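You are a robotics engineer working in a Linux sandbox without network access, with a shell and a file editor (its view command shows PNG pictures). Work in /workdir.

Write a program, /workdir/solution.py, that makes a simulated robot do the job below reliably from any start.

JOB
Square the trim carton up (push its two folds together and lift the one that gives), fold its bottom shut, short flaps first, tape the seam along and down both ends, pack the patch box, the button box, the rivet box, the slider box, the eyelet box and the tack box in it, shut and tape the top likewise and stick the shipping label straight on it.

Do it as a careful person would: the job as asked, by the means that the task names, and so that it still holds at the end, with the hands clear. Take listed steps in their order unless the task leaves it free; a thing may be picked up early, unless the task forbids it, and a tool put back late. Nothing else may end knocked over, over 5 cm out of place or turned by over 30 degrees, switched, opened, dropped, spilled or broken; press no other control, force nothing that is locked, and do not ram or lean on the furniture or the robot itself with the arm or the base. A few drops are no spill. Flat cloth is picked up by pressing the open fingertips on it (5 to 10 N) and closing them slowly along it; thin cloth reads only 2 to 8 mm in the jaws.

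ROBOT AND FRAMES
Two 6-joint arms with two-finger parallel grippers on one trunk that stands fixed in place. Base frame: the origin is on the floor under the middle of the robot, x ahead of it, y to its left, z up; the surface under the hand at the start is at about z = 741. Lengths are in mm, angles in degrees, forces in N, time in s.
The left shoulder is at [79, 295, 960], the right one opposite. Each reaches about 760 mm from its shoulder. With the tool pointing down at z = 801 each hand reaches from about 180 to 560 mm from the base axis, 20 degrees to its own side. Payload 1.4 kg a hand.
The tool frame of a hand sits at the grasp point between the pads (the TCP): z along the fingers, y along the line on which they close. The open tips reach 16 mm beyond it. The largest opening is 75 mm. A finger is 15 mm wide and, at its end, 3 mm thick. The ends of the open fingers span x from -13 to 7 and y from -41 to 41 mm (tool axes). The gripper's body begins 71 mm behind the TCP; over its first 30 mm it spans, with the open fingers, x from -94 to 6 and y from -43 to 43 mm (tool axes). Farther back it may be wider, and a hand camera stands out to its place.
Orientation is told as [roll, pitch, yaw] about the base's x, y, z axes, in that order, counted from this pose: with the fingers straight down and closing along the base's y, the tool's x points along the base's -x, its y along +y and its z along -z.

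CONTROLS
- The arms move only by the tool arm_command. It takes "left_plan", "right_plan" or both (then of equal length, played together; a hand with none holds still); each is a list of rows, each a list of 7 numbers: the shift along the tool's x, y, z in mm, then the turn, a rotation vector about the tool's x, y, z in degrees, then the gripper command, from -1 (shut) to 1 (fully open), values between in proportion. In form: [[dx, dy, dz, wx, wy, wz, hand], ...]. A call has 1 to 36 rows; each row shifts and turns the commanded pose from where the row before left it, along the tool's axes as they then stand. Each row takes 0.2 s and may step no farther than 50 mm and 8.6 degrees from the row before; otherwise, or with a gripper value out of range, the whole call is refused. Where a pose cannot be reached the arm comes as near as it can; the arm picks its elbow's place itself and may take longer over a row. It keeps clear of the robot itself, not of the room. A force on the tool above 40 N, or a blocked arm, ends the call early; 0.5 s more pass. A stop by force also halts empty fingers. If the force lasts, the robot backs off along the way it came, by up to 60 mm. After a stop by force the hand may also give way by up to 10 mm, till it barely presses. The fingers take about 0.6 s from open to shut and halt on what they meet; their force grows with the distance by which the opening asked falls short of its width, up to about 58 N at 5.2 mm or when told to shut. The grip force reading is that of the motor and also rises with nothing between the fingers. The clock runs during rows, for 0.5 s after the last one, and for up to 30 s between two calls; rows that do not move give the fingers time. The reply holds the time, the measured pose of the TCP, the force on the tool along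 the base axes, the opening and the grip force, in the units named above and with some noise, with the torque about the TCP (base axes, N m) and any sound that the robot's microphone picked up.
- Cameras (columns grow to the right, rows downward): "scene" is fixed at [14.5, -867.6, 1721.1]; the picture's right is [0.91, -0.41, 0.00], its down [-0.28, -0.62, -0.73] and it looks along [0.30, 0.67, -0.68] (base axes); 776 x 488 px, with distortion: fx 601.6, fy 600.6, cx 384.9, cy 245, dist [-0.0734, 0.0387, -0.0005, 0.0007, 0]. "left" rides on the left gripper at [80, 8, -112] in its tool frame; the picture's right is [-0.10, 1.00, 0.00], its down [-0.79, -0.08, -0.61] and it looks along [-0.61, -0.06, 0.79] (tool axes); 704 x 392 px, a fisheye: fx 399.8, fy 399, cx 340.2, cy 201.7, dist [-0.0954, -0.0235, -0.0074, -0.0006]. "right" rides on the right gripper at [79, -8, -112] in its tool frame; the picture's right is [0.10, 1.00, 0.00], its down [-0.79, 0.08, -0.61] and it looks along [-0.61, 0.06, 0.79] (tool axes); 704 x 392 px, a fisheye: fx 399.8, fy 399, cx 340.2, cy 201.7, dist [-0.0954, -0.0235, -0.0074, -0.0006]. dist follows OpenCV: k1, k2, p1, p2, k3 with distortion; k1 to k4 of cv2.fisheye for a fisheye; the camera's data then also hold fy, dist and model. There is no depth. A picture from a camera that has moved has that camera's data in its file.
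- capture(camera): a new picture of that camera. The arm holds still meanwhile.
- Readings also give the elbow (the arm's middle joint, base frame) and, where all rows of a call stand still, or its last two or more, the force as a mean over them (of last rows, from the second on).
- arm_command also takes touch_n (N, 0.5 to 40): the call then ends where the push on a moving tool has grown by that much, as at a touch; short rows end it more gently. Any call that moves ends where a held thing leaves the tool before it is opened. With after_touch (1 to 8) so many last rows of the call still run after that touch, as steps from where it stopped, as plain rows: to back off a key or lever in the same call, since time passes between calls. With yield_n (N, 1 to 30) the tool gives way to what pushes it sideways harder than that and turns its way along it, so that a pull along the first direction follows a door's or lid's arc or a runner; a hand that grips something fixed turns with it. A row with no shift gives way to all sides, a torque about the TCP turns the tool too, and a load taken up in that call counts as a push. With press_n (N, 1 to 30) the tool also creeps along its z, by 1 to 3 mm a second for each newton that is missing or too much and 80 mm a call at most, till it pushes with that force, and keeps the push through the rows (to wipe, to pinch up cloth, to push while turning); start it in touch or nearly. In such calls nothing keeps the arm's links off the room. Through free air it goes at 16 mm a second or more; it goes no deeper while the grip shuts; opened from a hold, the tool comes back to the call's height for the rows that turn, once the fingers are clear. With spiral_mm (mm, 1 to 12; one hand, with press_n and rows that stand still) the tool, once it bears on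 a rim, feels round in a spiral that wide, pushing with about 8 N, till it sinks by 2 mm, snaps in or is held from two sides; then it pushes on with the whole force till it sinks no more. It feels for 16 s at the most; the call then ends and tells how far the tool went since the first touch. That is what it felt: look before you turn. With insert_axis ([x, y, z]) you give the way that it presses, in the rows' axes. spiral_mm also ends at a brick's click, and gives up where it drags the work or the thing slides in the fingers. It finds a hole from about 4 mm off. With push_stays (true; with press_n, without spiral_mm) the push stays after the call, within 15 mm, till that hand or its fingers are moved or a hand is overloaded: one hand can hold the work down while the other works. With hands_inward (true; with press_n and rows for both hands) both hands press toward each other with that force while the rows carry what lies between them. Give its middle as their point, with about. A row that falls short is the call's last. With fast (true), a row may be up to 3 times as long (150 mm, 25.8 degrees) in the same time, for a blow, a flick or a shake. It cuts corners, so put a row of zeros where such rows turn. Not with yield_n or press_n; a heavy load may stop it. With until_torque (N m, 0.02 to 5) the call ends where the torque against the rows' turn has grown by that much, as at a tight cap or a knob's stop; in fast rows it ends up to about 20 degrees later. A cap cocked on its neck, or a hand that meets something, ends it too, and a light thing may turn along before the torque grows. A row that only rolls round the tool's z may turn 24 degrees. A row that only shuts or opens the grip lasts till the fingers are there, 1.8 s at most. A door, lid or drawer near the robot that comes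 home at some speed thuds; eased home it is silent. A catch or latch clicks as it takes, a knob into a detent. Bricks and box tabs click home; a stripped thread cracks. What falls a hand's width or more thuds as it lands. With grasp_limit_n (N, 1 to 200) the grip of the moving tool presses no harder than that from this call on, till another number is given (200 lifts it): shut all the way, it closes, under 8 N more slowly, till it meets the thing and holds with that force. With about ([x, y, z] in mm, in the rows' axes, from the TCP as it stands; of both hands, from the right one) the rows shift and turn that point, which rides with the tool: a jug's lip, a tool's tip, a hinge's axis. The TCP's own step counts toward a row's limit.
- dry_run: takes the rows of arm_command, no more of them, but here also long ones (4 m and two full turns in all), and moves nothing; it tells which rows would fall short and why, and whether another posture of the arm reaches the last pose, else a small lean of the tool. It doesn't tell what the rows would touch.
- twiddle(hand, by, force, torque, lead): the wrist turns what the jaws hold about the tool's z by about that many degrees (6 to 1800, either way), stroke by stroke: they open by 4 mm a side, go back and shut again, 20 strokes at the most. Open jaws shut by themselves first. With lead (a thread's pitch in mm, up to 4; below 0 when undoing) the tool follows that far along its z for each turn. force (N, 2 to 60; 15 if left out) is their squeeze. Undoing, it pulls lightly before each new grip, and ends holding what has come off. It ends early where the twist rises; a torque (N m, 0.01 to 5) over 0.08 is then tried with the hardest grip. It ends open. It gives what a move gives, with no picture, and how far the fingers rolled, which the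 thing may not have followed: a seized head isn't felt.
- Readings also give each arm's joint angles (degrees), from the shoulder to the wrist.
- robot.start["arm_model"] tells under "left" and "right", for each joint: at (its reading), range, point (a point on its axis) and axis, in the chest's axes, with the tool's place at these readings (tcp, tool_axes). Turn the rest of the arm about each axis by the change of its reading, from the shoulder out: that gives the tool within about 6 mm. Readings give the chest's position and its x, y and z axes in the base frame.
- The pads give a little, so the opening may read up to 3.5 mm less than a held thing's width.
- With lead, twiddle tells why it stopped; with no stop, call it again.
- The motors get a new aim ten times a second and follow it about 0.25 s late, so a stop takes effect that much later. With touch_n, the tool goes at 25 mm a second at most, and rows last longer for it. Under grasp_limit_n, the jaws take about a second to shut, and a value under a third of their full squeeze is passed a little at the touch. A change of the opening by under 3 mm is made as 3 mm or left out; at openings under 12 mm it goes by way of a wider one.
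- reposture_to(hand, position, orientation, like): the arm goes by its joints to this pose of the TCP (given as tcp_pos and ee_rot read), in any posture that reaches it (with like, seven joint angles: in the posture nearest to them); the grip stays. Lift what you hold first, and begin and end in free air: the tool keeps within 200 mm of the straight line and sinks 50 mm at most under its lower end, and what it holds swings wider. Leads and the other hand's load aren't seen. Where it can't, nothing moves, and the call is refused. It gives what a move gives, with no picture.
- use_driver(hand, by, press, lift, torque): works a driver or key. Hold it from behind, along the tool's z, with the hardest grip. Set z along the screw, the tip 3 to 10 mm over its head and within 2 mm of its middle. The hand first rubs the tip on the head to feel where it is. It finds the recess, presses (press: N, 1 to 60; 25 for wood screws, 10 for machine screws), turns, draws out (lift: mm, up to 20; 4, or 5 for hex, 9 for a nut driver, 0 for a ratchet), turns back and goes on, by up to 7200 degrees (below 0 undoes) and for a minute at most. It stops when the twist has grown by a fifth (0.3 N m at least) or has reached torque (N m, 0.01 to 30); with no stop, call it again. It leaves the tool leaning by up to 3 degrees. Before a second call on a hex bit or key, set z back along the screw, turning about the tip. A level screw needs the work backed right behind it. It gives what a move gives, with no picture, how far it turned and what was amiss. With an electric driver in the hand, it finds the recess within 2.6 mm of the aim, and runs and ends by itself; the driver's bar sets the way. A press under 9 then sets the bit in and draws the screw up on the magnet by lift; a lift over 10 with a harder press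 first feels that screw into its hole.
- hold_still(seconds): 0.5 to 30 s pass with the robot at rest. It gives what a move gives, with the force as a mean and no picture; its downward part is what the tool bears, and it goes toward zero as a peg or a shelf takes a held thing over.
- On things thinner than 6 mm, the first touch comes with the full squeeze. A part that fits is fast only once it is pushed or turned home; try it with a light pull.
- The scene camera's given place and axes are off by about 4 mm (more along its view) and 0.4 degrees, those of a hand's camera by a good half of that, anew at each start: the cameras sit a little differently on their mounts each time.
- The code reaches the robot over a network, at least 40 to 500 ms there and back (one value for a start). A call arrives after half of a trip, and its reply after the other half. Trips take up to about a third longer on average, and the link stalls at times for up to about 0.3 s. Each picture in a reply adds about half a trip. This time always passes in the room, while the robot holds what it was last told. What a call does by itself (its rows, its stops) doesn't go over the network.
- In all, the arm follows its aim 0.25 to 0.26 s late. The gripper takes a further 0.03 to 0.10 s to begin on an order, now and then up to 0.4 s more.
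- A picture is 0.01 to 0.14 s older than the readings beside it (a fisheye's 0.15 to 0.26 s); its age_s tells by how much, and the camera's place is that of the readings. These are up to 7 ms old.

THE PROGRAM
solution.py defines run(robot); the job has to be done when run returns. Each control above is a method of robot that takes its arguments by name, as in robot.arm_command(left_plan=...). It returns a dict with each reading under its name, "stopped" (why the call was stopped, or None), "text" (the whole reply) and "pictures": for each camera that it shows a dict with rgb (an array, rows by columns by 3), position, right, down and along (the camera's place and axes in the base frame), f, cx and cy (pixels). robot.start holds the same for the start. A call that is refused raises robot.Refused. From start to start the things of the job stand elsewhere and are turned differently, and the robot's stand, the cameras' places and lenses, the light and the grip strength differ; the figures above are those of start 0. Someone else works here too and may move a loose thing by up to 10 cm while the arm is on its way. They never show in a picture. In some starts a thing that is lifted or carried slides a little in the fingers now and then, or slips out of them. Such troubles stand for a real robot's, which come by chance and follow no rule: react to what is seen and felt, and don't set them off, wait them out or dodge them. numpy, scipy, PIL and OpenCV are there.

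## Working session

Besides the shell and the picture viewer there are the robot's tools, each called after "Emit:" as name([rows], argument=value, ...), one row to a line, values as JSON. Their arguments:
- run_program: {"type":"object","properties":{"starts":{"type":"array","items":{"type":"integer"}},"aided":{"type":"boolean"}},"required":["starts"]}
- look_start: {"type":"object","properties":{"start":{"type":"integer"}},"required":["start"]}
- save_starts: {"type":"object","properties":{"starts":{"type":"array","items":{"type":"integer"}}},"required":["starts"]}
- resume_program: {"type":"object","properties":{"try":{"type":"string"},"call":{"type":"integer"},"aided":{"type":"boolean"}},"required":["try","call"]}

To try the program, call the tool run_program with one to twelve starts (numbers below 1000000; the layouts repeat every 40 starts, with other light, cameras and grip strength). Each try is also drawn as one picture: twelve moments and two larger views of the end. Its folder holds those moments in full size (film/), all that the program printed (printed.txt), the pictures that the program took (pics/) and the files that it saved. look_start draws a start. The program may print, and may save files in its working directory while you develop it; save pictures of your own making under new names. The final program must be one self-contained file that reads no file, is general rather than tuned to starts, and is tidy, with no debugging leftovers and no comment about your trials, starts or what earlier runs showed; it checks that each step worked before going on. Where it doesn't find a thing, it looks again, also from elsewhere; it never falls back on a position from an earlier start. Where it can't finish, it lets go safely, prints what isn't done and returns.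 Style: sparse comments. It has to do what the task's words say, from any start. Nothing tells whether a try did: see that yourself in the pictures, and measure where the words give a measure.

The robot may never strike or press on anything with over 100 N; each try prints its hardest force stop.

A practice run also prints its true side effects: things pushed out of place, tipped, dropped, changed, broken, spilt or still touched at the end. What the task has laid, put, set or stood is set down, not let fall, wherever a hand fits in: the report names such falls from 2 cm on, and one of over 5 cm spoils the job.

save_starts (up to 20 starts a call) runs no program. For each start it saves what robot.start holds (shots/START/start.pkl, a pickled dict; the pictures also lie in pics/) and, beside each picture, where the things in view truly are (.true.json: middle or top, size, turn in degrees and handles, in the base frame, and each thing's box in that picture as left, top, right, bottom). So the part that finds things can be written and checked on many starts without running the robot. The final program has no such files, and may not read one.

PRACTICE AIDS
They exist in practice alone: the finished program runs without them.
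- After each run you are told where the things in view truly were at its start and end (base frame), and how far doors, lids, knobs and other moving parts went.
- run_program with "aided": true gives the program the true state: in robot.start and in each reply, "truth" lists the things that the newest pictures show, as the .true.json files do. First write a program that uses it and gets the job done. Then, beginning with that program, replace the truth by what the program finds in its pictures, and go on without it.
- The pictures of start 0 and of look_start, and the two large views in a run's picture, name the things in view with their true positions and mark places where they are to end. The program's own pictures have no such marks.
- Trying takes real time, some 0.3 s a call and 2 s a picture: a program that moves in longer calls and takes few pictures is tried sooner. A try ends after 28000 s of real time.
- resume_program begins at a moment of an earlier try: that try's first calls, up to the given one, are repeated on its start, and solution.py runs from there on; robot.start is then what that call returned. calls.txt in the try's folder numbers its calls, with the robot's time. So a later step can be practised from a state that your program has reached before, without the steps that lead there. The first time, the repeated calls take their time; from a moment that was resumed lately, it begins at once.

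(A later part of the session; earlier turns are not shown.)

```bash
cd /workdir && cat src/d_see.py
```

```text
# ---------------------------------------------------------------- seeing

import os
K = dict(kde=10, dil=3, blur=1.0, cost=0.25, prior=0.1, half=0, hc=(-60,0,1), hh=(66,11.5,12), hub=(61,27.5,26), r1=35.5, r2=52.5, lz=-2.5, fc=(-62,0,-40), fh=(57,57,34), lean=60, ll=330, lw=400); K.update(eval("dict(%s)" % os.environ.get("K", "")))
WOOD = V(150, 113, 72)
BINS = 12
# Hue, saturation and value ranges, in pictures that are balanced on the table's wood.
PAINTS = {"card": ((23, 39), (0.38, 2), (0, 2)), "wood": ((23, 39), (0.36, 0.68), (0.22, 2)), "tape": ((28, 38), (0.76, 2), (0.2, 2)),
          "white": ((-99, 399), (-1, 0.3), (0.5, 2)), "grey": ((-99, 399), (-1, 0.3), (0, 0.42)), "black": ((-99, 399), (-1, 0.7), (-1, 0.21)),
          "red": ((-15, 16), (0.5, 2), (0.1, 2)), "orange": ((18, 29), (0.74, 2), (0.15, 2)), "yellow": ((37, 54), (0.7, 2), (0.15, 2)),
          "green": ((62, 142), (0.33, 2), (0.08, 0.7)), "blue": ((192, 240), (0.42, 2), (0.08, 2)), "any": ((-99, 399), (-1, 2), (-1, 9))}
LAYER = {name: BINS + i for i, name in enumerate(PAINTS)}
BOX_PAINT = dict(zip(BOXES, ("black", "blue", "orange", "red", "green", "yellow")))


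def hsv(rgb):
    h, s, v = np.moveaxis(cv2.cvtColor(np.float32(rgb / 255), cv2.COLOR_RGB2HSV), -1, 0)
    return (h + 40) % 360 - 40, s, v


def white_balance(views):
    pixels = np.vstack([view.rgb[::4, ::4][finger_mask(view)[::4, ::4] > 0] for view in views])
    h, s, v = hsv(pixels[None])
    return WOOD / np.median(pixels[((h > 18) & (h < 48) & (s > 0.28) & (s < 0.72) & (v > 0.2))[0]], 0)


def blur(image, sigma):
    return cv2.GaussianBlur(image, (0, 0), sigma)


def edge_maps(rgb):
    """For each direction, how much a step or a dark line stands out from the texture around it."""
    light = blur(np.log(np.float32(rgb) + 14), 0.9)
    gy, gx = np.gradient(light, axis=(0, 1))
    (yy, _), (xy, xx) = map(np.gradient, np.gradient(blur(light.mean(2), 1.3)))
    y, x = np.mgrid[-5:6, -5:6]
    for angle in np.arange(BINS) * 180 / BINS:
        c, s = cos(angle), sin(angle)
        line = np.maximum(1 - np.abs(y * c - x * s), 0) * (np.hypot(x, y) < 5.7)
        line = np.float32(line / line.sum())
        step = cv2.filter2D(gy * c - gx * s, -1, line)
        ridge = cv2.filter2D(xx * s * s - 2 * xy * s * c + yy * c * c, -1, line)
        response = np.maximum(np.sqrt((step * step) @ np.full(3, 1 / 3, np.float32)), 3 * ridge)
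        yield response / (response + 0.006 + 1.5 * cv2.blur(np.minimum(response, 0.03), (21, 21)))


def atlases(view):
    """A picture's edge and colour maps, one below the other, coarse and fine; 128 stands for no evidence."""
    rgb = view.rgb * np.float32(view.gain)
    clear = cv2.erode(finger_mask(view), np.ones((3, 3)), borderValue=0)
    for *centre, radius in view.robot:
        ahead = (centre - view.p) @ view.R[:, 2]
        if ahead > radius:
            cv2.circle(clear, view.project(centre).astype(int).tolist(), int(1.2 * view.f[0] * radius / norm(centre - view.p)), 0, -1)
    coarse, fine = [], []
    for edges in edge_maps(rgb):
        spread = blur(cv2.dilate(edges, np.ones((5, 5))), 2)
        coarse.append(2 * (spread - cv2.blur(spread, (31, 31))))
        fine.append(2 * (blur(cv2.dilate(edges, np.ones((K["dil"], K["dil"]))), K["blur"]) - cv2.blur(edges, (21, 21))) - K["cost"])
    channels = hsv(blur(rgb, 0.7))
    for name, ranges in PAINTS.items():
        within = [np.minimum(x - low, high - x) / soft for x, (low, high), soft in zip(channels, ranges, (3, 0.07, 0.05))]
        # Card looks like the table, so its colour can only speak against it.
        fine.append(np.clip(np.min(within, 0), -1, int(name != "card")))
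        coarse.append(blur(fine[-1], 2))
    return [np.uint8(128 + 127 * np.clip(np.array(maps), -1, 1) * clear).reshape(-1, view.w) for maps in (coarse, fine)]


def evidence(view, level, local, layers):
    """What a picture's maps hold, from -1 to 1, at points given in the camera's frame."""
    if not hasattr(view, "maps"):
        view.maps = atlases(view)
    u, v = np.moveaxis(view.local(local).astype(np.float32), -1, 0)
    v = np.where((v >= 0) & (v <= view.h - 1) & (local[..., 2] > 0), v + np.float32(layers * view.h), np.float32(-9))
    return (cv2.remap(view.maps[level], u, v, cv2.INTER_LINEAR, borderValue=128) - np.float32(128)) / 127


def hidden(eye, points, sheets):
    """Which points lie behind one of some flat rectangles."""
    centre, R, half = (np.array(a) for a in zip(*sheets))
    start, ends = np.einsum("bi,bij->bj", eye - centre, R)[:, None], (points - centre[:, None]) @ R
    share = start[..., 2:] / (start[..., 2:] - ends[..., 2:] + 1e-9)
    inside = (np.abs(start + (ends - start) * share)[..., :2] < half[:, None, :2] + 1).all(2)
    return (inside & (start[..., 2] * ends[..., 2] < 0) & (np.abs(ends[..., 2]) > 1)).any(0)


def faces(box):
    centre, R, half = box
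    return [block(centre + R[:, i] * half[i] * way, np.roll(half, 2 - i) * V(1, 1, 0), np.roll(R, 2 - i, 1)) for i in range(3) for way in (1, -1)]


class Shape:
    """What a thing should look like: points on its edges, points of a known paint, and the sheets that hide them."""

    def __init__(self, centre, R, spacing, sheets=(), source=None):
        self.centre, self.R, self.spacing, self.sheets, self.source = V(*centre), R, spacing, list(sheets), source
        self.rows = np.zeros((0, 8))

    def row(self, length):
        n = max(1, round(length / self.spacing))
        return (np.arange(n) + 0.5) / n * 2 - 1

    def dots(self, points, paint, weight=1.0, along=(0, 0, 0)):
        """Points of a paint, or with none, points on an edge that runs along."""
        rows = np.column_stack([points, np.broadcast_to(along, points.shape), np.tile([LAYER.get(paint, -1), weight], (len(points), 1))])
        self.rows = np.vstack([self.rows, rows])

    def outline(self, sheet, weight=1.0, paint=None):
        centre, R, half = sheet
        for i, way in itertools.product((0, 1), (1, -1)):
            self.dots(centre + R[:, i] * half[i] * way + np.outer(self.row(2 * half[1 - i]), R[:, 1 - i] * half[1 - i]), paint, weight, R[:, 1 - i])

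    def fill(self, sheet, paint, weight=1.0, wider=1.5):
        centre, R, half = sheet
        grid = np.array(list(itertools.product(*(self.row(2 * h / wider) * h for h in half[:2]))))
        self.dots(centre + grid @ R[:, :2].T, paint, weight)

    def moved(self, shift, angle):
        T, centre = rz(angle), self.centre + shift
        out = Shape(centre, T @ self.R, self.spacing, [(centre + T @ (c - self.centre), T @ R, half) for c, R, half in self.sheets], self.source)
        out.rows = np.column_stack([centre + (self.rows[:, :3] - self.centre) @ T.T, self.rows[:, 3:6] @ T.T, self.rows[:, 6:]])
        return out

    def probes(self, view):
        """The points that a picture can show, with the map to look each up in, and its weight."""
        rows = self.rows[~hidden(view.p, self.rows[:, :3], self.sheets)] if self.sheets else self.rows
        uv = view.project(rows[:, :3])
        du, dv = (view.project(rows[:, :3] + rows[:, 3:6]) - uv).T
        edge, angle, weights = rows[:, 6] < 0, np.arctan2(dv, du), rows[:, 7].copy()
        # Points that crowd in the picture, as on edges that fall on each other, count as one.
        places = np.column_stack([uv / K["kde"], np.cos(2 * angle) * 2 * edge, np.sin(2 * angle) * 2 * edge])
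        for layer in np.unique(rows[:, 6]):
            alike = rows[:, 6] == layer
            weights[alike] /= np.maximum(1 - cdist(places[alike], places[alike]), 0).sum(1)
        return rows[:, :3], np.where(edge, np.round(angle / math.pi * BINS) % BINS, rows[:, 6]), weights

    def scores(self, views, level=1, shifts=((0, 0, 0),), turns=(0,)):
        """The evidence for the shape, turned about the upright (rows) and shifted (columns)."""
        total = np.zeros((len(turns), len(shifts)))
        for view in views:
            points, layers, weights = self.probes(view)
            moves = np.float32(shifts @ view.R)[:, None]
            for k, angle in enumerate(turns if len(points) else ()):
                local = np.float32(((points - self.centre) @ rz(angle).T + self.centre - view.p) @ view.R)
                total[k] += evidence(view, level, local + moves, layers) @ weights
        return total

    def support(self, views):
        """The mean evidence for the edges in sight, that for the paints, and the share of all points that is in sight."""
        rows = [(evidence(view, 1, ((points - view.p) @ view.R)[None], layers)[0], layers >= BINS, weights,
                 evidence(view, 1, ((points - view.p) @ view.R)[None], LAYER["any"])[0] > 0.5)
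                for view in views for points, layers, weights in [self.probes(view)]]
        found, paint, weights, seen = map(np.concatenate, zip(*rows))
        return *(found[k] @ weights[k] / (np.abs(weights[k]).sum() + 1e-9) for k in (seen & ~paint, seen & paint)), seen.sum() / len(self.rows)

    def settled(self, views, steps):
        """The score and the shape after small level moves toward more evidence; steps of over 2 mm go by the coarse maps."""
        shape, radius = self, np.linalg.norm(self.rows[:, :2] - self.centre[:2], axis=1).mean()
        for step in steps:
            shifts, turns = square(2, 1) * step, np.arange(-2, 3) * step * 45 / radius
            scores = shape.scores(views, int(step <= 2), shifts, turns)
            i, j = np.unravel_index(scores.argmax(), scores.shape)
            shape = shape.moved(shifts[j], turns[i])
        return scores.max(), shape


def square(reach, step):
    steps = np.arange(-(reach // step), reach // step + 1) * step
    return np.array([(x, y, 0) for x in steps for y in steps], float)


def best(pairs):
    return max(pairs, key=lambda pair: pair[0])[1]


def locate(shapes, views, shifts, turns, count=6, steps=(2.5, 1.5, 0.7)):
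    """Of several shapes, the one that fits best, moved to where it does."""
    peaks = []
    for shape in shapes:
        scores = shape.scores(views, 0, shifts, turns)
        top = scores.max(0)
        for _ in range(count):
            k = top.argmax()
            peaks.append((top[k], shape, shifts[k], turns[scores[:, k].argmax()]))
            top = np.where(np.linalg.norm(shifts - shifts[k], axis=1) < shape.spacing, -np.inf, top)
    peaks.sort(key=lambda peak: -peak[0])
    return best(shape.moved(shift, angle).settled(views, steps) for _, shape, shift, angle in peaks[:count])


# ---------------------------------------------------------------- seeing the carton

def tape_band(carton, way=1, length=LONG):
    return block(carton.centre + carton.end * way * (HINGE[0] + 1.2), (length, 24, 0), carton.R)


def carton_shape(carton, spacing=8):
    panels = carton.panels()
    shape = Shape(carton.centre, carton.R, spacing, panels, carton)
    for k, panel in enumerate(panels):
        outward = unit(panel[0] - carton.centre) * (k < 4 or carton.flaps[k - 4] > 80)
        shape.fill((panel[0] + outward * 2, *panel[1:]), "card", 1, 3)
        if k < 4 or carton.flaps[[0, 2] if k < 8 else [4, 6]].min() < 85:
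            shape.outline(panel)
    for way, k in ((1, 0), (-1, 4)):
        if carton.flaps[[k, k + 2]].min() >= 85:
            shape.outline(tape_band(carton, way))
            shape.outline(block(carton.centre + carton.end * way * HINGE[0], (LONG, SHORT, 0), carton.R))
    return shape


def carton_of(shape, shear=None, flaps=None):
    old = shape.source
    return Carton(shape.centre, shape.R, old.shear if shear is None else shear, old.flaps if flaps is None else flaps).rested(shape.centre, shape.R)


def fit_carton(views, guess, folded=()):
    """The carton near a guess; the flaps named as folded may stand at any angle."""
    standing = abs(guess.end[2]) > 0.5
    shears = [guess.shear] if standing or guess.flaps.max() > 45 else [2, *range(20, 101, 7)]
    shapes = [carton_shape(carton_of(carton_shape(guess), shear), 16) for shear in shears]
    shape = carton_shape(carton_of(locate(shapes, views, square(50, 5), np.arange(-10, 11, 2.5), 8)))
    for wide in (True, False):
        for i in folded:
            angles = np.arange(-9, 120 if i % 2 else 92, 3) if wide else np.minimum(shape.source.flaps[i] + np.arange(-3, 4), 120 if i % 2 else 90)
            options = [carton_shape(carton_of(shape, flaps=np.where(np.arange(8) == i, angle, shape.source.flaps))) for angle in angles]
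            shape = best((option.scores(views).max() - K["prior"] * min(abs(option.source.flaps[i] - guess.flaps[i]), 25), option) for option in options)
        shears = np.maximum(shape.source.shear + np.arange(-3, 4) * (2 if wide else 0.7), 2) if shape.source.shear > 2 else [2]
        shape = best(carton_shape(carton_of(shape, shear)).settled(views, (2, 1) if wide else (0.5,)) for shear in shears)
    carton = carton_of(shape)
    carton.support = shape.support(views)
    return carton


# ---------------------------------------------------------------- seeing the other things

def showing(views, point):
    """The pictures that show a point."""
    return [view for view in views if evidence(view, 0, ((point - view.p) @ view.R)[None, None], LAYER["any"]) > 0.3]


def painted(views, paint, spots):
    """At each of a grid of spots, roughly the share of the pictures that show a paint there; steep views count most."""
    found, seen = 0, 0.05
    for view in views:
        local = np.float32((spots - view.p) @ view.R)
        weight = (view.p[2] - spots[..., 2]) ** 2 / (local * local).sum(-1)
        found += weight * np.maximum(evidence(view, 0, local, LAYER[paint]), 0)
        seen += weight * evidence(view, 0, local, LAYER["any"])
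    return np.float32(found / seen)


def level_grid(z, step=5):
    return np.stack(np.broadcast_arrays(np.arange(150, 901, step)[:, None], np.arange(-950, 801, step), z), -1)


def blobs(views, paint, z, size, table, count=4):
    """The likeliest places of a patch of paint, about size across, at a height over the table."""
    spots = level_grid(z)
    share = painted(views, paint, spots)
    heat = (blur(share, size / 18) - 0.8 * blur(share, size / 6)) * table.under(spots, 20)
    peaks = np.argwhere((heat == cv2.dilate(heat, np.ones((7, 7)))) & (heat > 0.02))
    return [spots[i, j] for i, j in sorted(peaks, key=lambda k: -heat[k[0], k[1]])[:count]]


def sure(shape, views, edges, paint):
    """Whether the pictures bear a fitted shape out."""
    found = shape.support(views)
    note("   support %s" % np.round(V(*found) * 100))
    return found[0] > edges and found[1] > paint and found[2] > 0.2


def box_shape(name, place, R, spacing=5):
    """R's last column points out of the label."""
    half = BOXES[name] / 2
    centre = V(*place[:2], TABLE - 0.5 + np.abs(R[2]) @ half)
    sheets, label = faces(block(centre, half, R)), block(centre + R[:, 2] * half[2], half * V(0.88, 0.8, 0), R)
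    shape = Shape(centre, R, spacing, sheets)
    for k, sheet in enumerate(sheets):
        shape.outline(sheet, 0.6)
        if k != 4:
            shape.fill(sheet, BOX_PAINT[name], 0.5)
    shape.outline(label)
    shape.fill(label, "white", 0.3)
    shape.outline(block(label[0], half * V(0.94, 0.9, 0), R), 0.3, BOX_PAINT[name])
    return shape


def box_of(name, shape):
    """The block, with its longer level side first, that a fitted box fills."""
    up = np.abs(shape.R[2]).argmax()
    order = [i for i in range(3) if i != up] + [up]
    return block(V(*shape.centre[:2], TABLE + BOXES[name][up] / 2), BOXES[name][order] / 2, rz(heading(shape.R[:, order[0]])))


def box_stances(name, box):
    """The ways in which a box can fill a block."""
    _, R, half = box
    tilt = np.eye(3) if half[2] == BOXES[name][2] / 2 else turn(EX, 90) if half[2] == BOXES[name][1] / 2 else np.column_stack([EZ, EX, EY])
    return [R @ flip @ tilt for flip in (np.eye(3), turn(EX, 180))]


def fit_box(views, name, guess):
    shapes = [box_shape(name, guess[0], R) for R in box_stances(name, guess)]
    shape = locate(shapes, views, square(15, 2.5), np.arange(-20, 21, 5), 4, (2.1, 1, 0.5))
    return box_of(name, shape) if sure(shape, views, 0.1, 0.1) else None


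def find_box(views, name, table, tipped=True):
    tilts = (np.eye(3), turn(EX, 180), turn(EX, 90), turn(EX, -90), turn(EY, 90), turn(EY, -90))[:6 if tipped else 1]
    fits = []
    for spot in blobs(views, BOX_PAINT[name], TABLE + 16, 55, table):
        near = sorted(showing(views, spot), key=lambda view: norm(view.p - spot))[:6]
        if near:
            shape = locate([box_shape(name, spot, R, 8) for R in tilts], near, square(28, 4), np.arange(0, 180, 15), 6)
            score, shape = box_shape(name, shape.centre, shape.R).settled(near, (1, 0.5))
            fits.append((V(1, 0.3, 0) @ shape.support(near), (shape, near)))
    return box_of(name, best(fits)[0]) if fits and sure(*best(fits), 0.1, 0.1) else None


def gun_shape(origin, R, spacing=6):
    handle = block(origin + R @ V(*K["hc"]), K["hh"], R)
    shape = Shape(origin, R, spacing, faces(handle))
    for sheet in faces(handle):
        shape.fill(sheet, "red", 0.4)
        shape.outline(sheet, 0.7)
    hub = origin + R @ V(*K["hub"])
    spokes = np.array([R @ V(cos(a), sin(a), 0) for a in np.arange(0, 360, 1.3 * spacing)])
    for radius, paint, weight in ((18, "red", 0.2), (31, "red", 0.4), (K["r1"], None, 1), (46, "tape", 0.4), (K["r2"], None, 0.7)):
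        shape.dots(hub + spokes * radius, paint, weight, np.cross(EZ, spokes))
    return shape


def fit_gun(views, guess):
    shape = locate([gun_shape(*guess)], views, square(24, 3), np.arange(-12, 13, 3), 4, (2.1, 1, 0.5))
    return (shape.centre, shape.R) if sure(shape, views, 0.1, 0.1) else None


def find_gun(views, table):
    fits = []
    for spot in blobs(views, "tape", GUN_HEIGHT + 10, 130, table, 3):
        near = sorted(showing(views, spot), key=lambda view: norm(view.p - spot))[:6]
        if near:
            shapes = [gun_shape(V(*spot[:2], GUN_HEIGHT) - rz(yaw) @ V(*K["hub"][:2], 0), rz(yaw), 12) for yaw in range(0, 360, 8)]
            shape = locate(shapes, near, square(45, 5), (0,), 6, (4, 2.5, 1.5))
            score, shape = gun_shape(shape.centre, shape.R).settled(near, (1, 0.5))
            fits.append((V(1, 0.3, 0) @ shape.support(near), (shape, near)))
    return (best(fits)[0].centre, best(fits)[0].R) if fits and sure(*best(fits), 0.1, 0.1) else None


def label_shape(centre, R, feeder, spacing=5):
    sheet = block(centre + EZ * K["lz"], (LABEL[1] / 2, LABEL[0] / 2, 0), R)
    body = faces(block(centre + R @ V(*K["fc"]), K["fh"], R)) if feeder else []
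    shape = Shape(centre, R, spacing, body + [sheet])
    shape.outline(sheet)
    shape.outline(block(sheet[0], sheet[2] - 3, R), 0.5, "white")
    for face in body:
        shape.outline(face, 0.25)
        shape.fill(face, "grey", 0.4, 3)
    return shape


def fit_label(views, guess, feeder=False):
    shape = locate([label_shape(*guess, feeder)], views, square(15, 2.5), np.arange(-9, 10, 3), 4, (2.1, 1, 0.5))
    return (shape.centre, shape.R) if sure(shape, views, 0.1, 0.1) else None


def find_label(views, table):
    fits = []
    for spot in blobs(views, "grey", FEEDER_TOP - 35, 120, table):
        near = sorted(showing(views, spot), key=lambda view: norm(view.p - spot))[:8]
        if near:
            shapes = [label_shape(V(*spot[:2], FEEDER_TOP) + rz(yaw) @ EX * 58, rz(yaw), True, 10) for yaw in range(120, 241, 8)]
            shape = locate(shapes, near, square(45, 5), (0,), 4)
            score, shape = label_shape(shape.centre, shape.R, True).settled(near, (1, 0.5))
            fits.append((V(1, 0.3, 0) @ shape.support(near), (shape, near)))
    return (best(fits)[0].centre, best(fits)[0].R) if fits and sure(*best(fits), 0.1, 0.1) else None


def find_leaflet(views):
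    """A block that covers the leaflet, which leans back at the rear of the table."""
    foot, slope, half = V(0, 0, TABLE), turn(EY, -56.5), V(155, 211, 0)
    sheet, shape = block(foot + slope[:, 0] * half[0], half, slope), Shape(foot, np.eye(3), 30)
    shape.outline(sheet)
    shape.outline(block(sheet[0], half - 12, slope), 0.5, "white")
    shape.fill(sheet, "wood", -0.2, 2)
    shifts = np.array([(x, y, 0) for x in range(540, 830, 9) for y in range(-260, 260, 12)], float)
    shape = locate([shape], views[::2], shifts, np.arange(-20, 21, 5), 4, (5, 2.5, 1.5))
    note("leaflet", I(shape.centre), heading(shape.R[:, 0]))
    return block(shape.centre + shape.R @ slope @ V(half[0], 0, -70), half + V(10, 4, 73), shape.R @ slope) if sure(shape, views, 0.1, 0.4) else None


class Table:
    """Where the wooden table ends; its edges run along the robot's axes."""

    def __init__(self, views):
        spots = level_grid(TABLE)
        x, y = spots[:, 0, 0], spots[0, :, 1]
        wood = painted(views, "wood", spots) - painted(views, "white", spots) - 0.15
        along, across = np.cumsum(wood[(x > 330) & (x < 760)].mean(0)), np.cumsum(wood[:, (y > -560) & (y < 420)].mean(1))
        self.near, self.left, self.right = x[across[x < 400].argmin()] + 3, y[y > 300][along[y > 300].argmax()] + 2, y[along[y < -400].argmin()] + 3

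    def under(self, points, beyond=0):
        return (points[..., 0] > self.near - beyond) & (points[..., 1] < self.left + beyond) & (points[..., 1] > self.right - beyond)

    def holds(self, points):
        return bool(self.under(points, -8).all())


def find_flat_carton(views):
    near = sorted(views, key=lambda view: -len([p for p in square(150, 75) + V(420, -50, TABLE) if showing([view], p)]))[:6]
    flat = Carton(V(0, 0, 0), lying(0), 2).rested((420, -50), lying(0))
    shape = locate([carton_shape(flat, 25)], near, square(200, 8), np.arange(-45, 46, 4), 8, (3, 2))
    shape = carton_shape(carton_of(shape)).settled(views, (1.5, 0.7))[1]
    return carton_of(shape) if sure(shape, views, 0.1, -0.2) else None
```

```bash
cd /workdir && cat src/e_grips.py
```

```text
# ---------------------------------------------------------------- how the hands meet the things

PAD = V(-3, 0, 8)


def box_grip(box, axis, flip, lean=0, twist=0, off=0):
    """The jaws close along the box's length (axis 0) or width (axis 1)."""
    centre, R, half = box
    side = np.cross(R[:, 2], turn(R[:, 2], twist) @ R[:, axis] * flip)
    H = axes(-R[:, 2] * cos(lean) - side * sin(lean), side)
    return centre + R[:, 2] * (half[2] - 9) + side * off - H @ PAD, H


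def approach(pose, by=85, lift=50):
    return [pose, back(pose, by), raised(pose, lift)]


def holding(held, centre, R):
    """The hand's pose that brings a thing, given in the hand's frame, to a place."""
    H = R @ held[1].T
    return centre - H @ held[0], H


def in_hand(hand, centre, R):
    return hand[1].T @ (centre - hand[0]), hand[1].T @ R


def gun_grip(gun, flip):
    """Flip 1 has the camera over the handle's end; flip -1, the grip for taping, has it over the roll."""
    origin, G = gun
    tilt = 25 if flip > 0 else 20
    fingers, closing = V(sin(tilt), 0, -cos(tilt)), EY * flip
    return origin + G @ V(-35, 0, -6), G @ np.column_stack([np.cross(closing, fingers), closing, fingers])


def gun_spheres(held):
    S = np.array([(x, 0, 0, 15) for x in range(-125, 0, 24)] + [(169, -24, z, 12) for z in (-17, 0, 17)]
                 + [(61 + 30 * cos(t), 32 + 30 * sin(t), z, 22) for t in range(0, 360, 60) for z in (-9, 9)]
                 + [(125, -10, z, 14) for z in (-16, 16)], float)
    return np.column_stack([S[:, :3] @ held[1].T + held[0], S[:, 3]])


def label_grip(label, side, pitch, off=0, up=0):
    """One finger over the label's free edge and one under it."""
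    centre, R = label
    ahead = rz(side) @ -R[:, 0]
    H = axes(ahead * cos(pitch) - EZ * sin(pitch), np.cross(EZ, ahead))
    return centre + R @ V(9 + off, 0.3 * side, up) - H @ TIP, H


def nip(carton):
    """A grip on the long flap that stands up on the robot's left."""
    return carton.hinge(2)[0] + carton.seam * 40 + EZ * 62, axes(-EZ * cos(40) - carton.seam * sin(40), carton.seam)


def fingertip_on_flap(carton, i, angle, radius, lean, gap, tilt, off=0):
    """The pose, and the point of the inner fingertip, that lie on flap i folded in by angle."""
    crease, out = carton.hinge(i)
    near = np.cross(EZ, out) * -np.sign(np.cross(EZ, out)[0])
    fingers, inward = -out * sin(lean) - EZ * cos(lean), -out * cos(lean) + EZ * sin(lean)
    R = axes(fingers * cos(tilt) - near * sin(tilt), near * cos(tilt) + fingers * sin(tilt))
    tip = V(7, (gap / 2 + 1) * np.sign(R[:, 1] @ inward), 16)
    at = crease + (EZ * cos(angle) - out * sin(angle)) * radius + (out * cos(angle) + EZ * sin(angle)) * (BOARD + off)
    return (at - R @ tip, R, opening(abs(gap))), tip


def fingertips_astride(carton, along, gap, up=0, aside=0):
    """The pose, and the point between the fingertips, with one finger on either side of the seam."""
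    R = axes(-EZ * cos(35) - carton.seam * sin(35), carton.seam)
    tip = V(7, 0, 16)
    return (carton.top() + carton.seam * along + EZ * up - carton.across * aside - R @ tip, R, opening(gap)), tip


class Squaring:
    """Fingertip poses about the lying carton, measured from the crease that stays on the table."""
    FLANK, PUSHER, PRESSER = V(-3, 6.5, -2), V(-3, -37.5, 16), V(-3, 38.5, 16)
    # Angle of the rising wall, and roll and pitch of the finger that leads it.
    ARC = ((20, 18, 0), (32, 14, 0), (45, 7, 0), (60, 0, -5), (75, -8, -10), (90, -16, -17), (102, -24, -23), (112, -28, -28))

    def __init__(self, carton):
        self.right, self.far = -carton.seam, -carton.end
        self.pivot = V(*carton.centre[:2], TABLE + 1) + self.right * (LONG - SHORT * cos(carton.shear))

    def butt(self, tip):
        """Takes the carton to lie against the left fingertip."""
        self.pivot = self.pivot + self.right * ((tip - self.pivot) @ self.right + 2 * LONG + 4)

    def finger(self, u, h, roll, pitch=0, point=TIP, grip=SHUT):
        R = turn(self.far, roll) @ axes(-EZ, -self.far) @ turn(EY, pitch)
        return (self.pivot + self.right * u + EZ * h - R @ point, R, grip), point

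    def left_fold(self, off=0, h=1):
        return self.finger(-2 * LONG - 4 - off, h, -52)

    def right_fold(self, off, h=1):
        return self.finger(2 * SHORT + off, h, np.interp(h, (5, 30), (36, 22)))

    def arc(self, angle, roll, pitch, off=0):
        return self.finger((2 * SHORT + 2) * cos(angle) + off, (2 * SHORT + 2) * sin(angle) + 2, roll, pitch, self.FLANK)

    def astride(self, angle, point=PUSHER, off=0, up=0):
        """The open right hand over the risen fold: one finger behind its wall, the other on top."""
        u = 171 * cos(angle) + 3 * sin(angle) - 26 * min(0.4, cos(angle) / sin(angle))
        return self.finger(u + off, 170 * sin(angle) - 18 + up, 22, 0, self.PUSHER, OPEN)[0], point

    def on_top(self, s, near, pitch, h=8):
        (p, *rest), point = self.finger(-190 if s == "left" else 90, h, -20 * SIGN[s], pitch)
        return (p - self.far * near, *rest), point

    def key_poses(self, s):
        if s == "left":
            return [pose for pose, _ in (self.left_fold(14), self.left_fold(14, 45), self.left_fold(120, 70))]
        return [pose for pose, _ in (self.right_fold(20), self.right_fold(20, 45), *(self.arc(*row) for row in self.ARC[1::2]),
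                                     *map(self.astride, (60, 90, 135)))]


class Clamp:
    """The carton held between the shut fingertips of both hands, by its end walls (axis 0) or long walls (axis 1)."""
    LEAN = 38

    def __init__(self, carton, axis, place, R):
        self.start, self.axis = carton, axis
        spin = rotvec(R @ carton.R.T)
        self.way = [carton.rested(carton.centre[:2] * (1 - f) + V(*place) * f, from_rotvec(spin * f) @ carton.R, 17)
                    for f in np.linspace(0, 1, 10)] + [carton.rested(place, R, -8)]
        centres, _, halves = zip(*carton.panels())
        self.hub = carton.R.T @ (np.average(centres, 0, [h[0] * h[1] for h in halves]) - carton.centre) + 12 * R[2]

    def hand(self, s, carton, camera, pitch, off=0):
        """The pose, the way out of the wall and the touching point."""
        out = self.start.R[:, self.axis] * np.sign(self.start.R[1, self.axis]) * SIGN[s]
        along = unit(np.cross(out * SIGN[s], EZ)) * sin(pitch) - EZ * cos(pitch)
        out, along = (carton.R @ self.start.R.T @ v for v in (out, along))
        H = axes(along * cos(self.LEAN) - out * sin(self.LEAN), np.cross(along, out) * SIGN[s] * camera)
        tip = TIP + EY * 3 * np.sign(-H[:, 1] @ out)
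        at = carton.centre + carton.R @ self.hub + out * ((LONG, SHORT)[self.axis] + BOARD + off)
        return (at - H @ tip, H, SHUT), out, tip

    def options(self, s):
        stages = [(self.start, 35), (self.start, 0), *((c, 0) for c in self.way[1::2] + self.way[-1:]), (self.way[-1], 35)]
        for how in ((camera, pitch) for camera in (-1, 1) for pitch in range(80, -51, -5)):
            yield how, [self.hand(s, carton, *how, off)[0] for carton, off in stages]


class Taping:
    """Commands for the gun's roller and the left fingertips, measured from the middle of the carton's top."""

    def __init__(self, arms, carton, held):
        self.arms, self.carton, self.held = arms, carton, held
        self.roller, self.trim, self.cut = held[0] + held[1] @ ROLLER, np.zeros(3), False

    def astride(self, along, gap, up=0, aside=0, force=0):
        pose, tip = fingertips_astride(self.carton, along, gap, up, aside)
        return self.arms.bend("left", pose, -EZ * force, tip)

    def beside(self, force, off=0):
        pose, tip = fingertip_on_flap(self.carton, 0, 90, 34, 35, 0, 30, off)
        return self.arms.bend("left", pose, -EZ * force, tip)

    def gun(self, along, up, lean, push=0, lift=0):
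        seam = self.carton.seam
        ahead, roll_side = -EZ * cos(lean) - seam * sin(lean), EZ * sin(lean) - seam * cos(lean)
        G = np.column_stack([ahead, roll_side, np.cross(ahead, roll_side)])
        at = self.carton.top() + seam * along + EZ * up + self.trim
        return self.arms.bend("right", holding(self.held, at - G @ ROLLER, G), seam * push + EZ * lift, self.roller)

    def roll(self, *rows, level=False):
        """Leads the roller on, making up for its sideways drift, and with level also for its height."""
        carton = self.carton
        for row in rows:
            self.arms.go(right=self.gun(*row), step=8)
            self.cut |= "snap" in str(self.arms.last.get("heard"))
            miss = carton.top() + carton.seam * row[0] + EZ * row[1] - self.arms.point("right", self.roller)
            self.trim += 0.6 * (carton.across * (miss @ carton.across) + EZ * miss[2] * level)
            note("roll %s" % (row,), REC.job, roller=self.roller)
```

```bash
cd /workdir && cat src/f_job.py
```

```text
# ---------------------------------------------------------------- the job

# Joint angles, left and right, that show the table from many sides and tell the arms' errors apart.
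LOOKS = (((2, -1, 94, 75, 90, 2), (46, 2, 116, 31, 116, 22)), ((6, 29, 59, 77, 79, -35), (39, 29, 78, 53, 109, 11)),
         ((5, 40, 67, 75, 84, -85), (48, 1, 121, 12, 109, -11)), ((-14, 17, 134, -49, 57, -55), (6, 14, 129, 17, 25, 79)),
         ((-15, 16, 112, 63, 37, -49), (8, 35, 83, 46, 52, -64)), ((46, 32, 86, 61, 132, 66), (-16, 29, 123, -42, 33, 80)),
         ((33, 2, 128, 11, 111, 47), (-15, 14, 119, 6, 56, -57)), ((45, 13, 104, 2, 133, -23), (1, 12, 85, 64, 103, 31)),
         ((41, 11, 109, 46, 127, -95), (-34, 8, 84, 75, 89, -3)), ((34, -11, 96, 71, 83, -16), (34, -11, 96, 71, 83, -16)))
SEARCH = ((5, -4, 95, 78, 90, 0), (-25, -4, 95, 78, 90, 0), (34, -11, 96, 71, 83, -16), (5, 25, 65, 80, 90, 0))
WATCH, ASIDE = V(*LOOKS[-1][0]), V(-25, -5, 92, 70, 90, 0)

# Angle, radius, lean, jaw gap, torque and slope of the push, as the fingertips follow a flap.
# A finger only grips while it lies within some 40 degrees of the card, hence the small leans at first.
BRACE = (0, -8, 33, 75)
SHORT_FOLD = ((0, 62, 30, 75, 60, 75), (15, 62, 22, 75, 220, 60), (28, 61, 11, 75, 300, 47), (40, 60, 2, 75, 330, 37), (58, 58, 16, 75, 360, 22),
              (75, 58, 26, 75, 380, 10), (90, 60, 30, 75, 400, 0), (105, 60, 28, 73, 420, 0), (120, 60, 26, 62, 440, 0),
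              (135, 60, 24, 50, 400, 0), (146, 60, 20, 40, 260, 0), (158, 60, 12, 28, 140, 0))
LONG_FOLD = ((0, 64, 32, 75, 80, 75), (10, 64, 28, 75, 240, 65), (20, 64, 20, 75, 360, 55), (30, 63, 20, 75, 430, 45), (45, 60, 26, 75, 470, 33),
             (60, 58, 30, 75, 480, 20), (75, 58, 31, 75, 480, 10), (90, 60, 30, 75, 520, 0))

# Across the seam and height of each box's inner lower edge, and its roll while it is set down.
# Two stacks in the middle leave the short flaps room to be bent in.
SLOTS = dict(zip(BOXES, ((-12, 0, 14), (7, 0, 4), (-15, 36, 8), (9, 34, 4), (-16, 66, 5), (10, 64, 4))))


def in_work_area(spot):
    return spot[1] < np.interp(spot[0], (520, 660), (300, 190))


class Job:
    def __init__(self, robot):
        self.arms = Arms(robot)
        self.carton = self.gun = self.gun_home = self.gun_held = self.label = self.table = None
        self.boxes, self.aside = {}, 0.0

    # ------------------------------------------------------------ looking

    def survey(self):
        arms = self.arms
        arms.room["unknown"] = [block((500, 0, 760), (350, 700, 75)), block((760, 0, 860), (140, 400, 140))]
        views = []
        for left, right in LOOKS:
            arms.travel(left=V(*left), right=V(*right), grip=OPEN, still=2, margin=20)
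            views += [arms.picture(s) for s in SIDES]
        arms.correct(fit_errors(arms.nominal, views))
        for view in views:
            view.p, view.R = camera_pose(arms.nominal[view.side], view, arms.error[view.side])
        self.table = Table(views)
        self.expect(find_flat_carton(views))
        self.label, self.gun = find_label(views), find_gun(views)
        self.boxes = {name: find_box(views, name) for name in BOXES}
        self.aside = float(np.clip(0.35 * (self.label[0][1] + 400), -10, 45))
        del arms.room["unknown"]
        arms.room.update(feeder=[feeder_block(self.label)], gun=gun_blocks(*self.gun), leaflet=self.table.leaflet)
        self.mind_boxes()

    def expect(self, carton):
        self.carton = carton
        self.arms.room["carton"] = carton.panels()

    def watch(self, sides=SIDES):
        """Looks at the carton from above and takes over where and how it stands."""
        self.arms.travel(grip=OPEN, still=2, **{s: WATCH for s in sides})
        self.expect(fit_carton([self.arms.picture(s) for s in sides], self.carton))
        return self.carton

    def let_go(self):
        """Opens both hands, and draws back those that are down among the things."""
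        arms = self.arms
        for s in SIDES:
            arms.release(s)
            if arms.clearance({side: arms.aim(side) for side in SIDES}, [s]) < 15 or arms.point(s, TIP)[2] < TABLE + 90:
                arms.jaws(s, max(arms.grip[s], opening(arms.width(s) + 15)))
                arms.go(step=15, **{s: back(arms.pose(s), 55)})

    def look_for(self, first, name, find):
        """Looks the table over, with one hand and then the other, till a thing is found."""
        self.let_go()
        for s in (first, OTHER[first]):
            self.park(OTHER[s])
            for joints in SEARCH:
                self.arms.travel(grip=OPEN, still=2, **{s: V(*joints)})
                found = find([self.arms.picture(s)])
                if found:
                    return found
        raise Failed("the %s is not to be seen" % name)

    def park(self, s):
        if np.abs(self.arms.aim(s) - PARK).max() > 5:
            self.arms.travel(**{s: PARK})

    def mind_boxes(self, but=None):
        self.arms.room["boxes"] = [box for name, box in self.boxes.items() if name != but]

    # ------------------------------------------------------------ squaring and moving the carton

    def squaring_room(self, carton):
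        outline = np.array([carton.centre + carton.seam * u + carton.end * v for u in range(-208, 209, 52) for v in (-135, 0, 135)])
        with self.arms.supposing(OPEN, "carton", "table"):
            near = [b for name in ("feeder", "gun", "leaflet", "boxes") for b in self.arms.room[name]]
            return min(distance(outline, near), *(self.arms.ease(s, Squaring(carton).key_poses(s)) for s in SIDES))

    def centre_flat_carton(self):
        """Drags the flat carton under two fingertips to where both hands get at its folds."""
        arms, carton = self.arms, self.carton
        places = [(x, y) for x in range(400, 309, -15) for y in range(-140, -49, 15) if self.table.holds(V((x - 70, y)))]
        goal = max((carton.rested(place, lying(yaw)) for place in places for yaw in (0, 5, -5)),
                   key=lambda c: min(self.squaring_room(c), 22) - abs(c.yaw) / 2 - abs(c.centre[0] - 400) / 20 - abs(c.centre[1] + 100) / 30)
        note("flat carton from %s %.0f to %s %.0f room %.0f" % (carton.centre, carton.yaw, goal.centre, goal.yaw, self.squaring_room(goal)))
        good = self.squaring_room(carton) > min(14, self.squaring_room(goal) - 3) and carton.centre[0] < 425
        if abs(carton.yaw) < 10 and (good or norm(carton.centre - goal.centre) < 16):
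            return
        lag = {s: np.zeros(3) for s in SIDES}
        with arms.supposing(SHUT, "carton", "table"):
            how = {s: max(itertools.product((0, 35), (0, -12, -24)), key=lambda how, s=s: how[1] / 20 + min(
                15, arms.ease(s, [Squaring(at).on_top(s, *how, h)[0] for at in (carton, goal) for h in (0, 55)]))) for s in SIDES}

        def pressing(at, force, h=8):
            aims = {s: Squaring(at).on_top(s, *how[s], h) for s in SIDES}
            return {s: arms.bend(s, pose, lag[s] - EZ * force, tip) for s, (pose, tip) in aims.items()}

        arms.travel(grip=SHUT, **pressing(carton, 0, 55))
        del arms.room["carton"]
        arms.go(step=12, **pressing(carton, 8))
        for f in (0.15, 0.35, 0.55, 0.75, 0.9, 1, 1):
            at = carton.rested(carton.centre + (goal.centre - carton.centre) * f, lying(carton.yaw + (goal.yaw - carton.yaw) * f * f))
            arms.go(step=12, **pressing(at, 8))
            lag.update({s: np.clip(0.4 * lag[s] + 0.6 * arms.force(s, TIP), -7, 7) * V(1, 1, 0) for s in SIDES})
            note("drag %.1f lag %s %s" % (f, *lag.values()), self)
        lag.update({s: np.zeros(3) for s in SIDES})
        arms.go(step=12, **pressing(goal, 0, 55))
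        self.expect(goal)
        self.watch()

    def squeeze(self, plan, left, right, push, down=(4, 0), step=8):
        """Both hands push toward each other; returns the height of the right fingertip."""
        arms = self.arms
        arms.go(step=step, **{s: arms.bend(s, pose, plan.right * SIGN[s] * push - EZ * weight, point)
                              for s, (pose, point), weight in zip(SIDES, (left, right), down)})
        note("both %d" % push, self, plan.pivot, plan.right)
        return arms.point("right", right[1])[2]

    def lead(self, plan, angle, right):
        torque = min(700, 100 + 20 * (angle - self.carton.shear))
        push = torque * (LONG + SHORT * cos(angle)) / (2 * LONG * SHORT * sin(angle))
        self.squeeze(plan, plan.left_fold(), right, push, (6, torque / (2 * LONG)))
        plan.butt(self.arms.point("left", TIP))

    def open_up(self):
        """Squeezes the folds of the flat carton till it gives, and leads the right one up and over."""
        arms, plan = self.arms, Squaring(self.carton)
        arms.travel(left=plan.left_fold(14, 45)[0], right=plan.right_fold(20, 45)[0], grip=SHUT, margin=20)
        del arms.room["carton"]
        self.squeeze(plan, plan.left_fold(12), plan.right_fold(20), 0, (3, 2), 15)
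        plan.butt(arms.point("left", TIP))
        self.squeeze(plan, plan.left_fold(), plan.right_fold(0), 5, (5, 1))
        lifted = self.squeeze(plan, plan.left_fold(), plan.right_fold(0, 34), 8)
        for push in range(12, 33, 4):
            if self.squeeze(plan, plan.left_fold(), plan.right_fold(0, 34), push, step=5) > lifted + 9:
                break
        for row in plan.ARC:
            self.lead(plan, row[0], plan.arc(*row))
        arms.go(left=[plan.left_fold()[0], plan.left_fold(15, 5)[0], plan.left_fold(40, 40)[0]], step=12,
                right=[plan.arc(90, -16, -17)[0], plan.arc(60, 0, -5, 10)[0], plan.arc(55, 0, -5, 50)[0]])
        self.expect(Carton(self.carton.centre, self.carton.R, 55).rested(plan.pivot - plan.right * (LONG - SHORT * cos(55)), self.carton.R))

    def overbend(self):
        """Bends the half-open carton past square, so that it springs back to square."""
        arms, shear, plan = self.arms, self.carton.shear, Squaring(self.carton)
        arms.travel(left=plan.left_fold(14, 45)[0], right=plan.astride(shear, off=22, up=25)[0], grip={"left": SHUT, "right": OPEN}, margin=20)
        del arms.room["carton"]
        self.squeeze(plan, plan.left_fold(12), plan.astride(shear, off=18), 0, (3, 0), 15)
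        plan.butt(arms.point("left", TIP))
        for angle in [*np.arange(shear, 95, 14), 100, 108]:
            self.lead(plan, angle, plan.astride(angle))

        def press(angle, push, down, off=0, up=0):
            pose, point = plan.astride(angle, plan.PRESSER, off, up)
            return arms.bend("right", pose, -plan.right * push - EZ * down, point)

        arms.go(left=[plan.left_fold(45, 25)[0], plan.left_fold(120, 70)[0]], right=press(110, 2, 6), step=20)
        arms.go(right=[press(angle, 2.5, 10) for angle in (112, 123, 135)], step=8)
        note("over", self, plan.pivot, plan.right)
        arms.go(right=arms.cmd["right"], rows=12)
        arms.go(right=[press(122, 0, 3), press(105, 0, 0, 5, 4), press(90, 0, 0, 15, 15), press(80, 0, 0, 25, 65)], step=12)
        self.expect(Carton(self.carton.centre, self.carton.R, 87).rested(plan.pivot - plan.right * LONG, self.carton.R))

    def square_up(self):
        for _ in range(6):
            if self.carton.shear < 30:
                self.centre_flat_carton()
                self.open_up()
            else:
                self.overbend()
            if self.watch().shear > 78:
                return
        raise Failed("the carton does not stay square")

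    def clamp(self, axis, place, R):
        """The least room that a carry leaves with the best grips of both hands, and that carry."""
        clamp = Clamp(self.carton, axis, place, R)
        with self.arms.supposing(SHUT, "carton"):
            rooms, clamp.how = zip(*(self.arms.easiest(s, clamp.options(s), 18 if self.carton.R[2, 1] < -0.5 and self.carton.flaps.max() < 45 else 99) for s in SIDES))
        note("clamp %s %s" % (np.round(rooms), clamp.how))
        return min(rooms), clamp

    def carry(self, clamp):
        arms = self.arms

        def poses(stages):
            hands = {s: [(clamp.hand(s, carton, *how, off), force) for carton, off, force in stages] for s, how in zip(SIDES, clamp.how)}
            return {s: [arms.bend(s, pose, (EZ * 0.055 - out) * force, tip) for (pose, out, tip), force in hands[s]] for s in SIDES}

        arms.travel(grip=SHUT, **{s: way[0] for s, way in poses([(clamp.start, 35, 0)]).items()})
        del arms.room["carton"]
        arms.go(step=10, **poses([(clamp.start, 0, 0), (clamp.start, 0, 10)]))
        for way in (clamp.way[:5], clamp.way[5:]):
            arms.go(step=14, **poses([(carton, 0, 10) for carton in way]))
            note("carry", self, clamp=clamp)
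        arms.go(step=12, **poses([(clamp.way[-1], 0, 0), (clamp.way[-1], 35, 0)]))
        self.expect(self.carton.rested(clamp.way[-1].centre, clamp.way[-1].R))
        self.watch()

    def bring(self, place, R):
        """Carries the carton to a place between both hands."""
        room, clamp = self.clamp(0, place, R)
        if room < -4:
            raise Failed("the hands cannot carry the carton from where it is")
        self.carry(clamp)

    def tip_over(self, place):
        """A quarter turn away from the robot."""
        self.bring(place, np.round(turn(EY, 90) @ self.carton.R))

    def stand_on_its_top(self):
        self.bring((430, -15), lying(0))
        self.tip_over((380, -10))

    def swing_round(self, place, yaw):
        """Turns the carton back from the slant that it has for taping."""
        if self.carton.yaw > 43 and self.clamp(0, place, upright(yaw))[0] < 8:
            self.carry(self.clamp(1, (420, -25), upright(38))[1])
        self.bring(place, upright(yaw))

    def turn_over(self):
        self.swing_round((435, 0), 0)
        self.tip_over((415, 0))
        self.tip_over((380, 15))
        self.expect(self.carton.other_end())

    def slide(self, place, yaw):
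        """Slides the open carton by a long flap."""
        arms, carton = self.arms, self.carton
        way = [carton.rested(carton.centre[:2] * (1 - f) + place * f, upright(carton.yaw * (1 - f) + yaw * f)) for f in np.linspace(0, 1, 9)]
        arms.travel(left=back(nip(carton), 75), right=ASIDE, grip=opening(45))
        arms.go(left=nip(carton), step=20)
        arms.jaws("left", SHUT, grasp_limit_n=200)
        del arms.room["carton"]
        arms.go(left=[nip(c) for c in way[1:]], step=15)
        arms.reach("left", nip(way[-1]), 2, tolerance=4)
        arms.jaws("left", opening(45))
        arms.go(left=back(arms.cmd["left"], 80))
        self.expect(way[-1])
        self.watch()

    # ------------------------------------------------------------ folding

    def fold(self, flaps, tilts, plan, away):
        """Each hand in turn folds a flap, pushing as much harder as it lags, while the other braces the wall across."""
        arms, carton = self.arms, self.carton
        flaps, tilts = dict(zip(SIDES, flaps)), dict(zip(SIDES, tilts))

        def touch(s, row, off=0):
            return fingertip_on_flap(carton, flaps[s], *row[:4], np.interp(row[0], (45, 90), tilts[s]), off)

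        rows, forces = {"left": BRACE, "right": plan[0]}, dict.fromkeys(SIDES, np.zeros(3))
        arms.travel(grip=OPEN, **{s: touch(s, rows[s], 28)[0] for s in SIDES})
        note("at the flaps", self)
        del arms.room["carton"]
        for other, s in OTHER.items():
            out, extra = carton.hinge(flaps[s])[1], 0.5
            if rows[s] == BRACE:
                arms.go(step=15, **{s: [touch(s, row, 12)[0] for row in (BRACE, plan[0])]})
            for rows[s] in plan:
                angle, radius, _, _, torque, slope = rows[s]
                normal = -out * cos(angle - 4) - EZ * sin(angle - 4)
                forces[s] = (-out * sin(slope) - EZ * cos(slope)) * torque / (radius * sin(angle + slope)) + normal * extra
                forces[other] = forces[other] * EZ - out * (forces[s] @ out) * (angle < 100)
                aims = {hand: touch(hand, rows[hand]) for hand in SIDES}
                arms.go(step=9, **{hand: arms.bend(hand, pose, forces[hand], tip) for hand, (pose, tip) in aims.items()})
                extra = float(np.clip(extra + 0.75 * (arms.force(s, aims[s][1]) - forces[s]) @ normal, 0, 13 - torque / radius))
                note("fold %d extra %.1f" % (angle, extra), self)
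        arms.go(rows=10, **arms.cmd)
        arms.go(step=12, **{s: [touch(s, row)[0] for row in away] for s in SIDES})

    def fold_short_flaps(self):
        if abs(self.carton.yaw) > 18:
            self.slide(V(390, 10), 0)
        self.fold((1, 3), ((28, 14), (28, 14)), SHORT_FOLD, ((120, 60, 26, 70), (90, 61, 30, 75), (60, 64, 38, 75), (30, 120, 50, 75)))
        self.carton.flaps[[1, 3]] = 92
        self.expect(self.carton)
        self.watch()

    def fold_long_flaps(self):
        self.slide(V(405, self.aside - 55), 50)
        self.fold((0, 2), ((42, 39), (12, 3)), LONG_FOLD, ((70, 64, 35, 75), (45, 68, 42, 75), (25, 125, 42, 75)))
        self.carton.flaps[[0, 2]] = 48
        self.expect(self.carton)
        self.watch()
```

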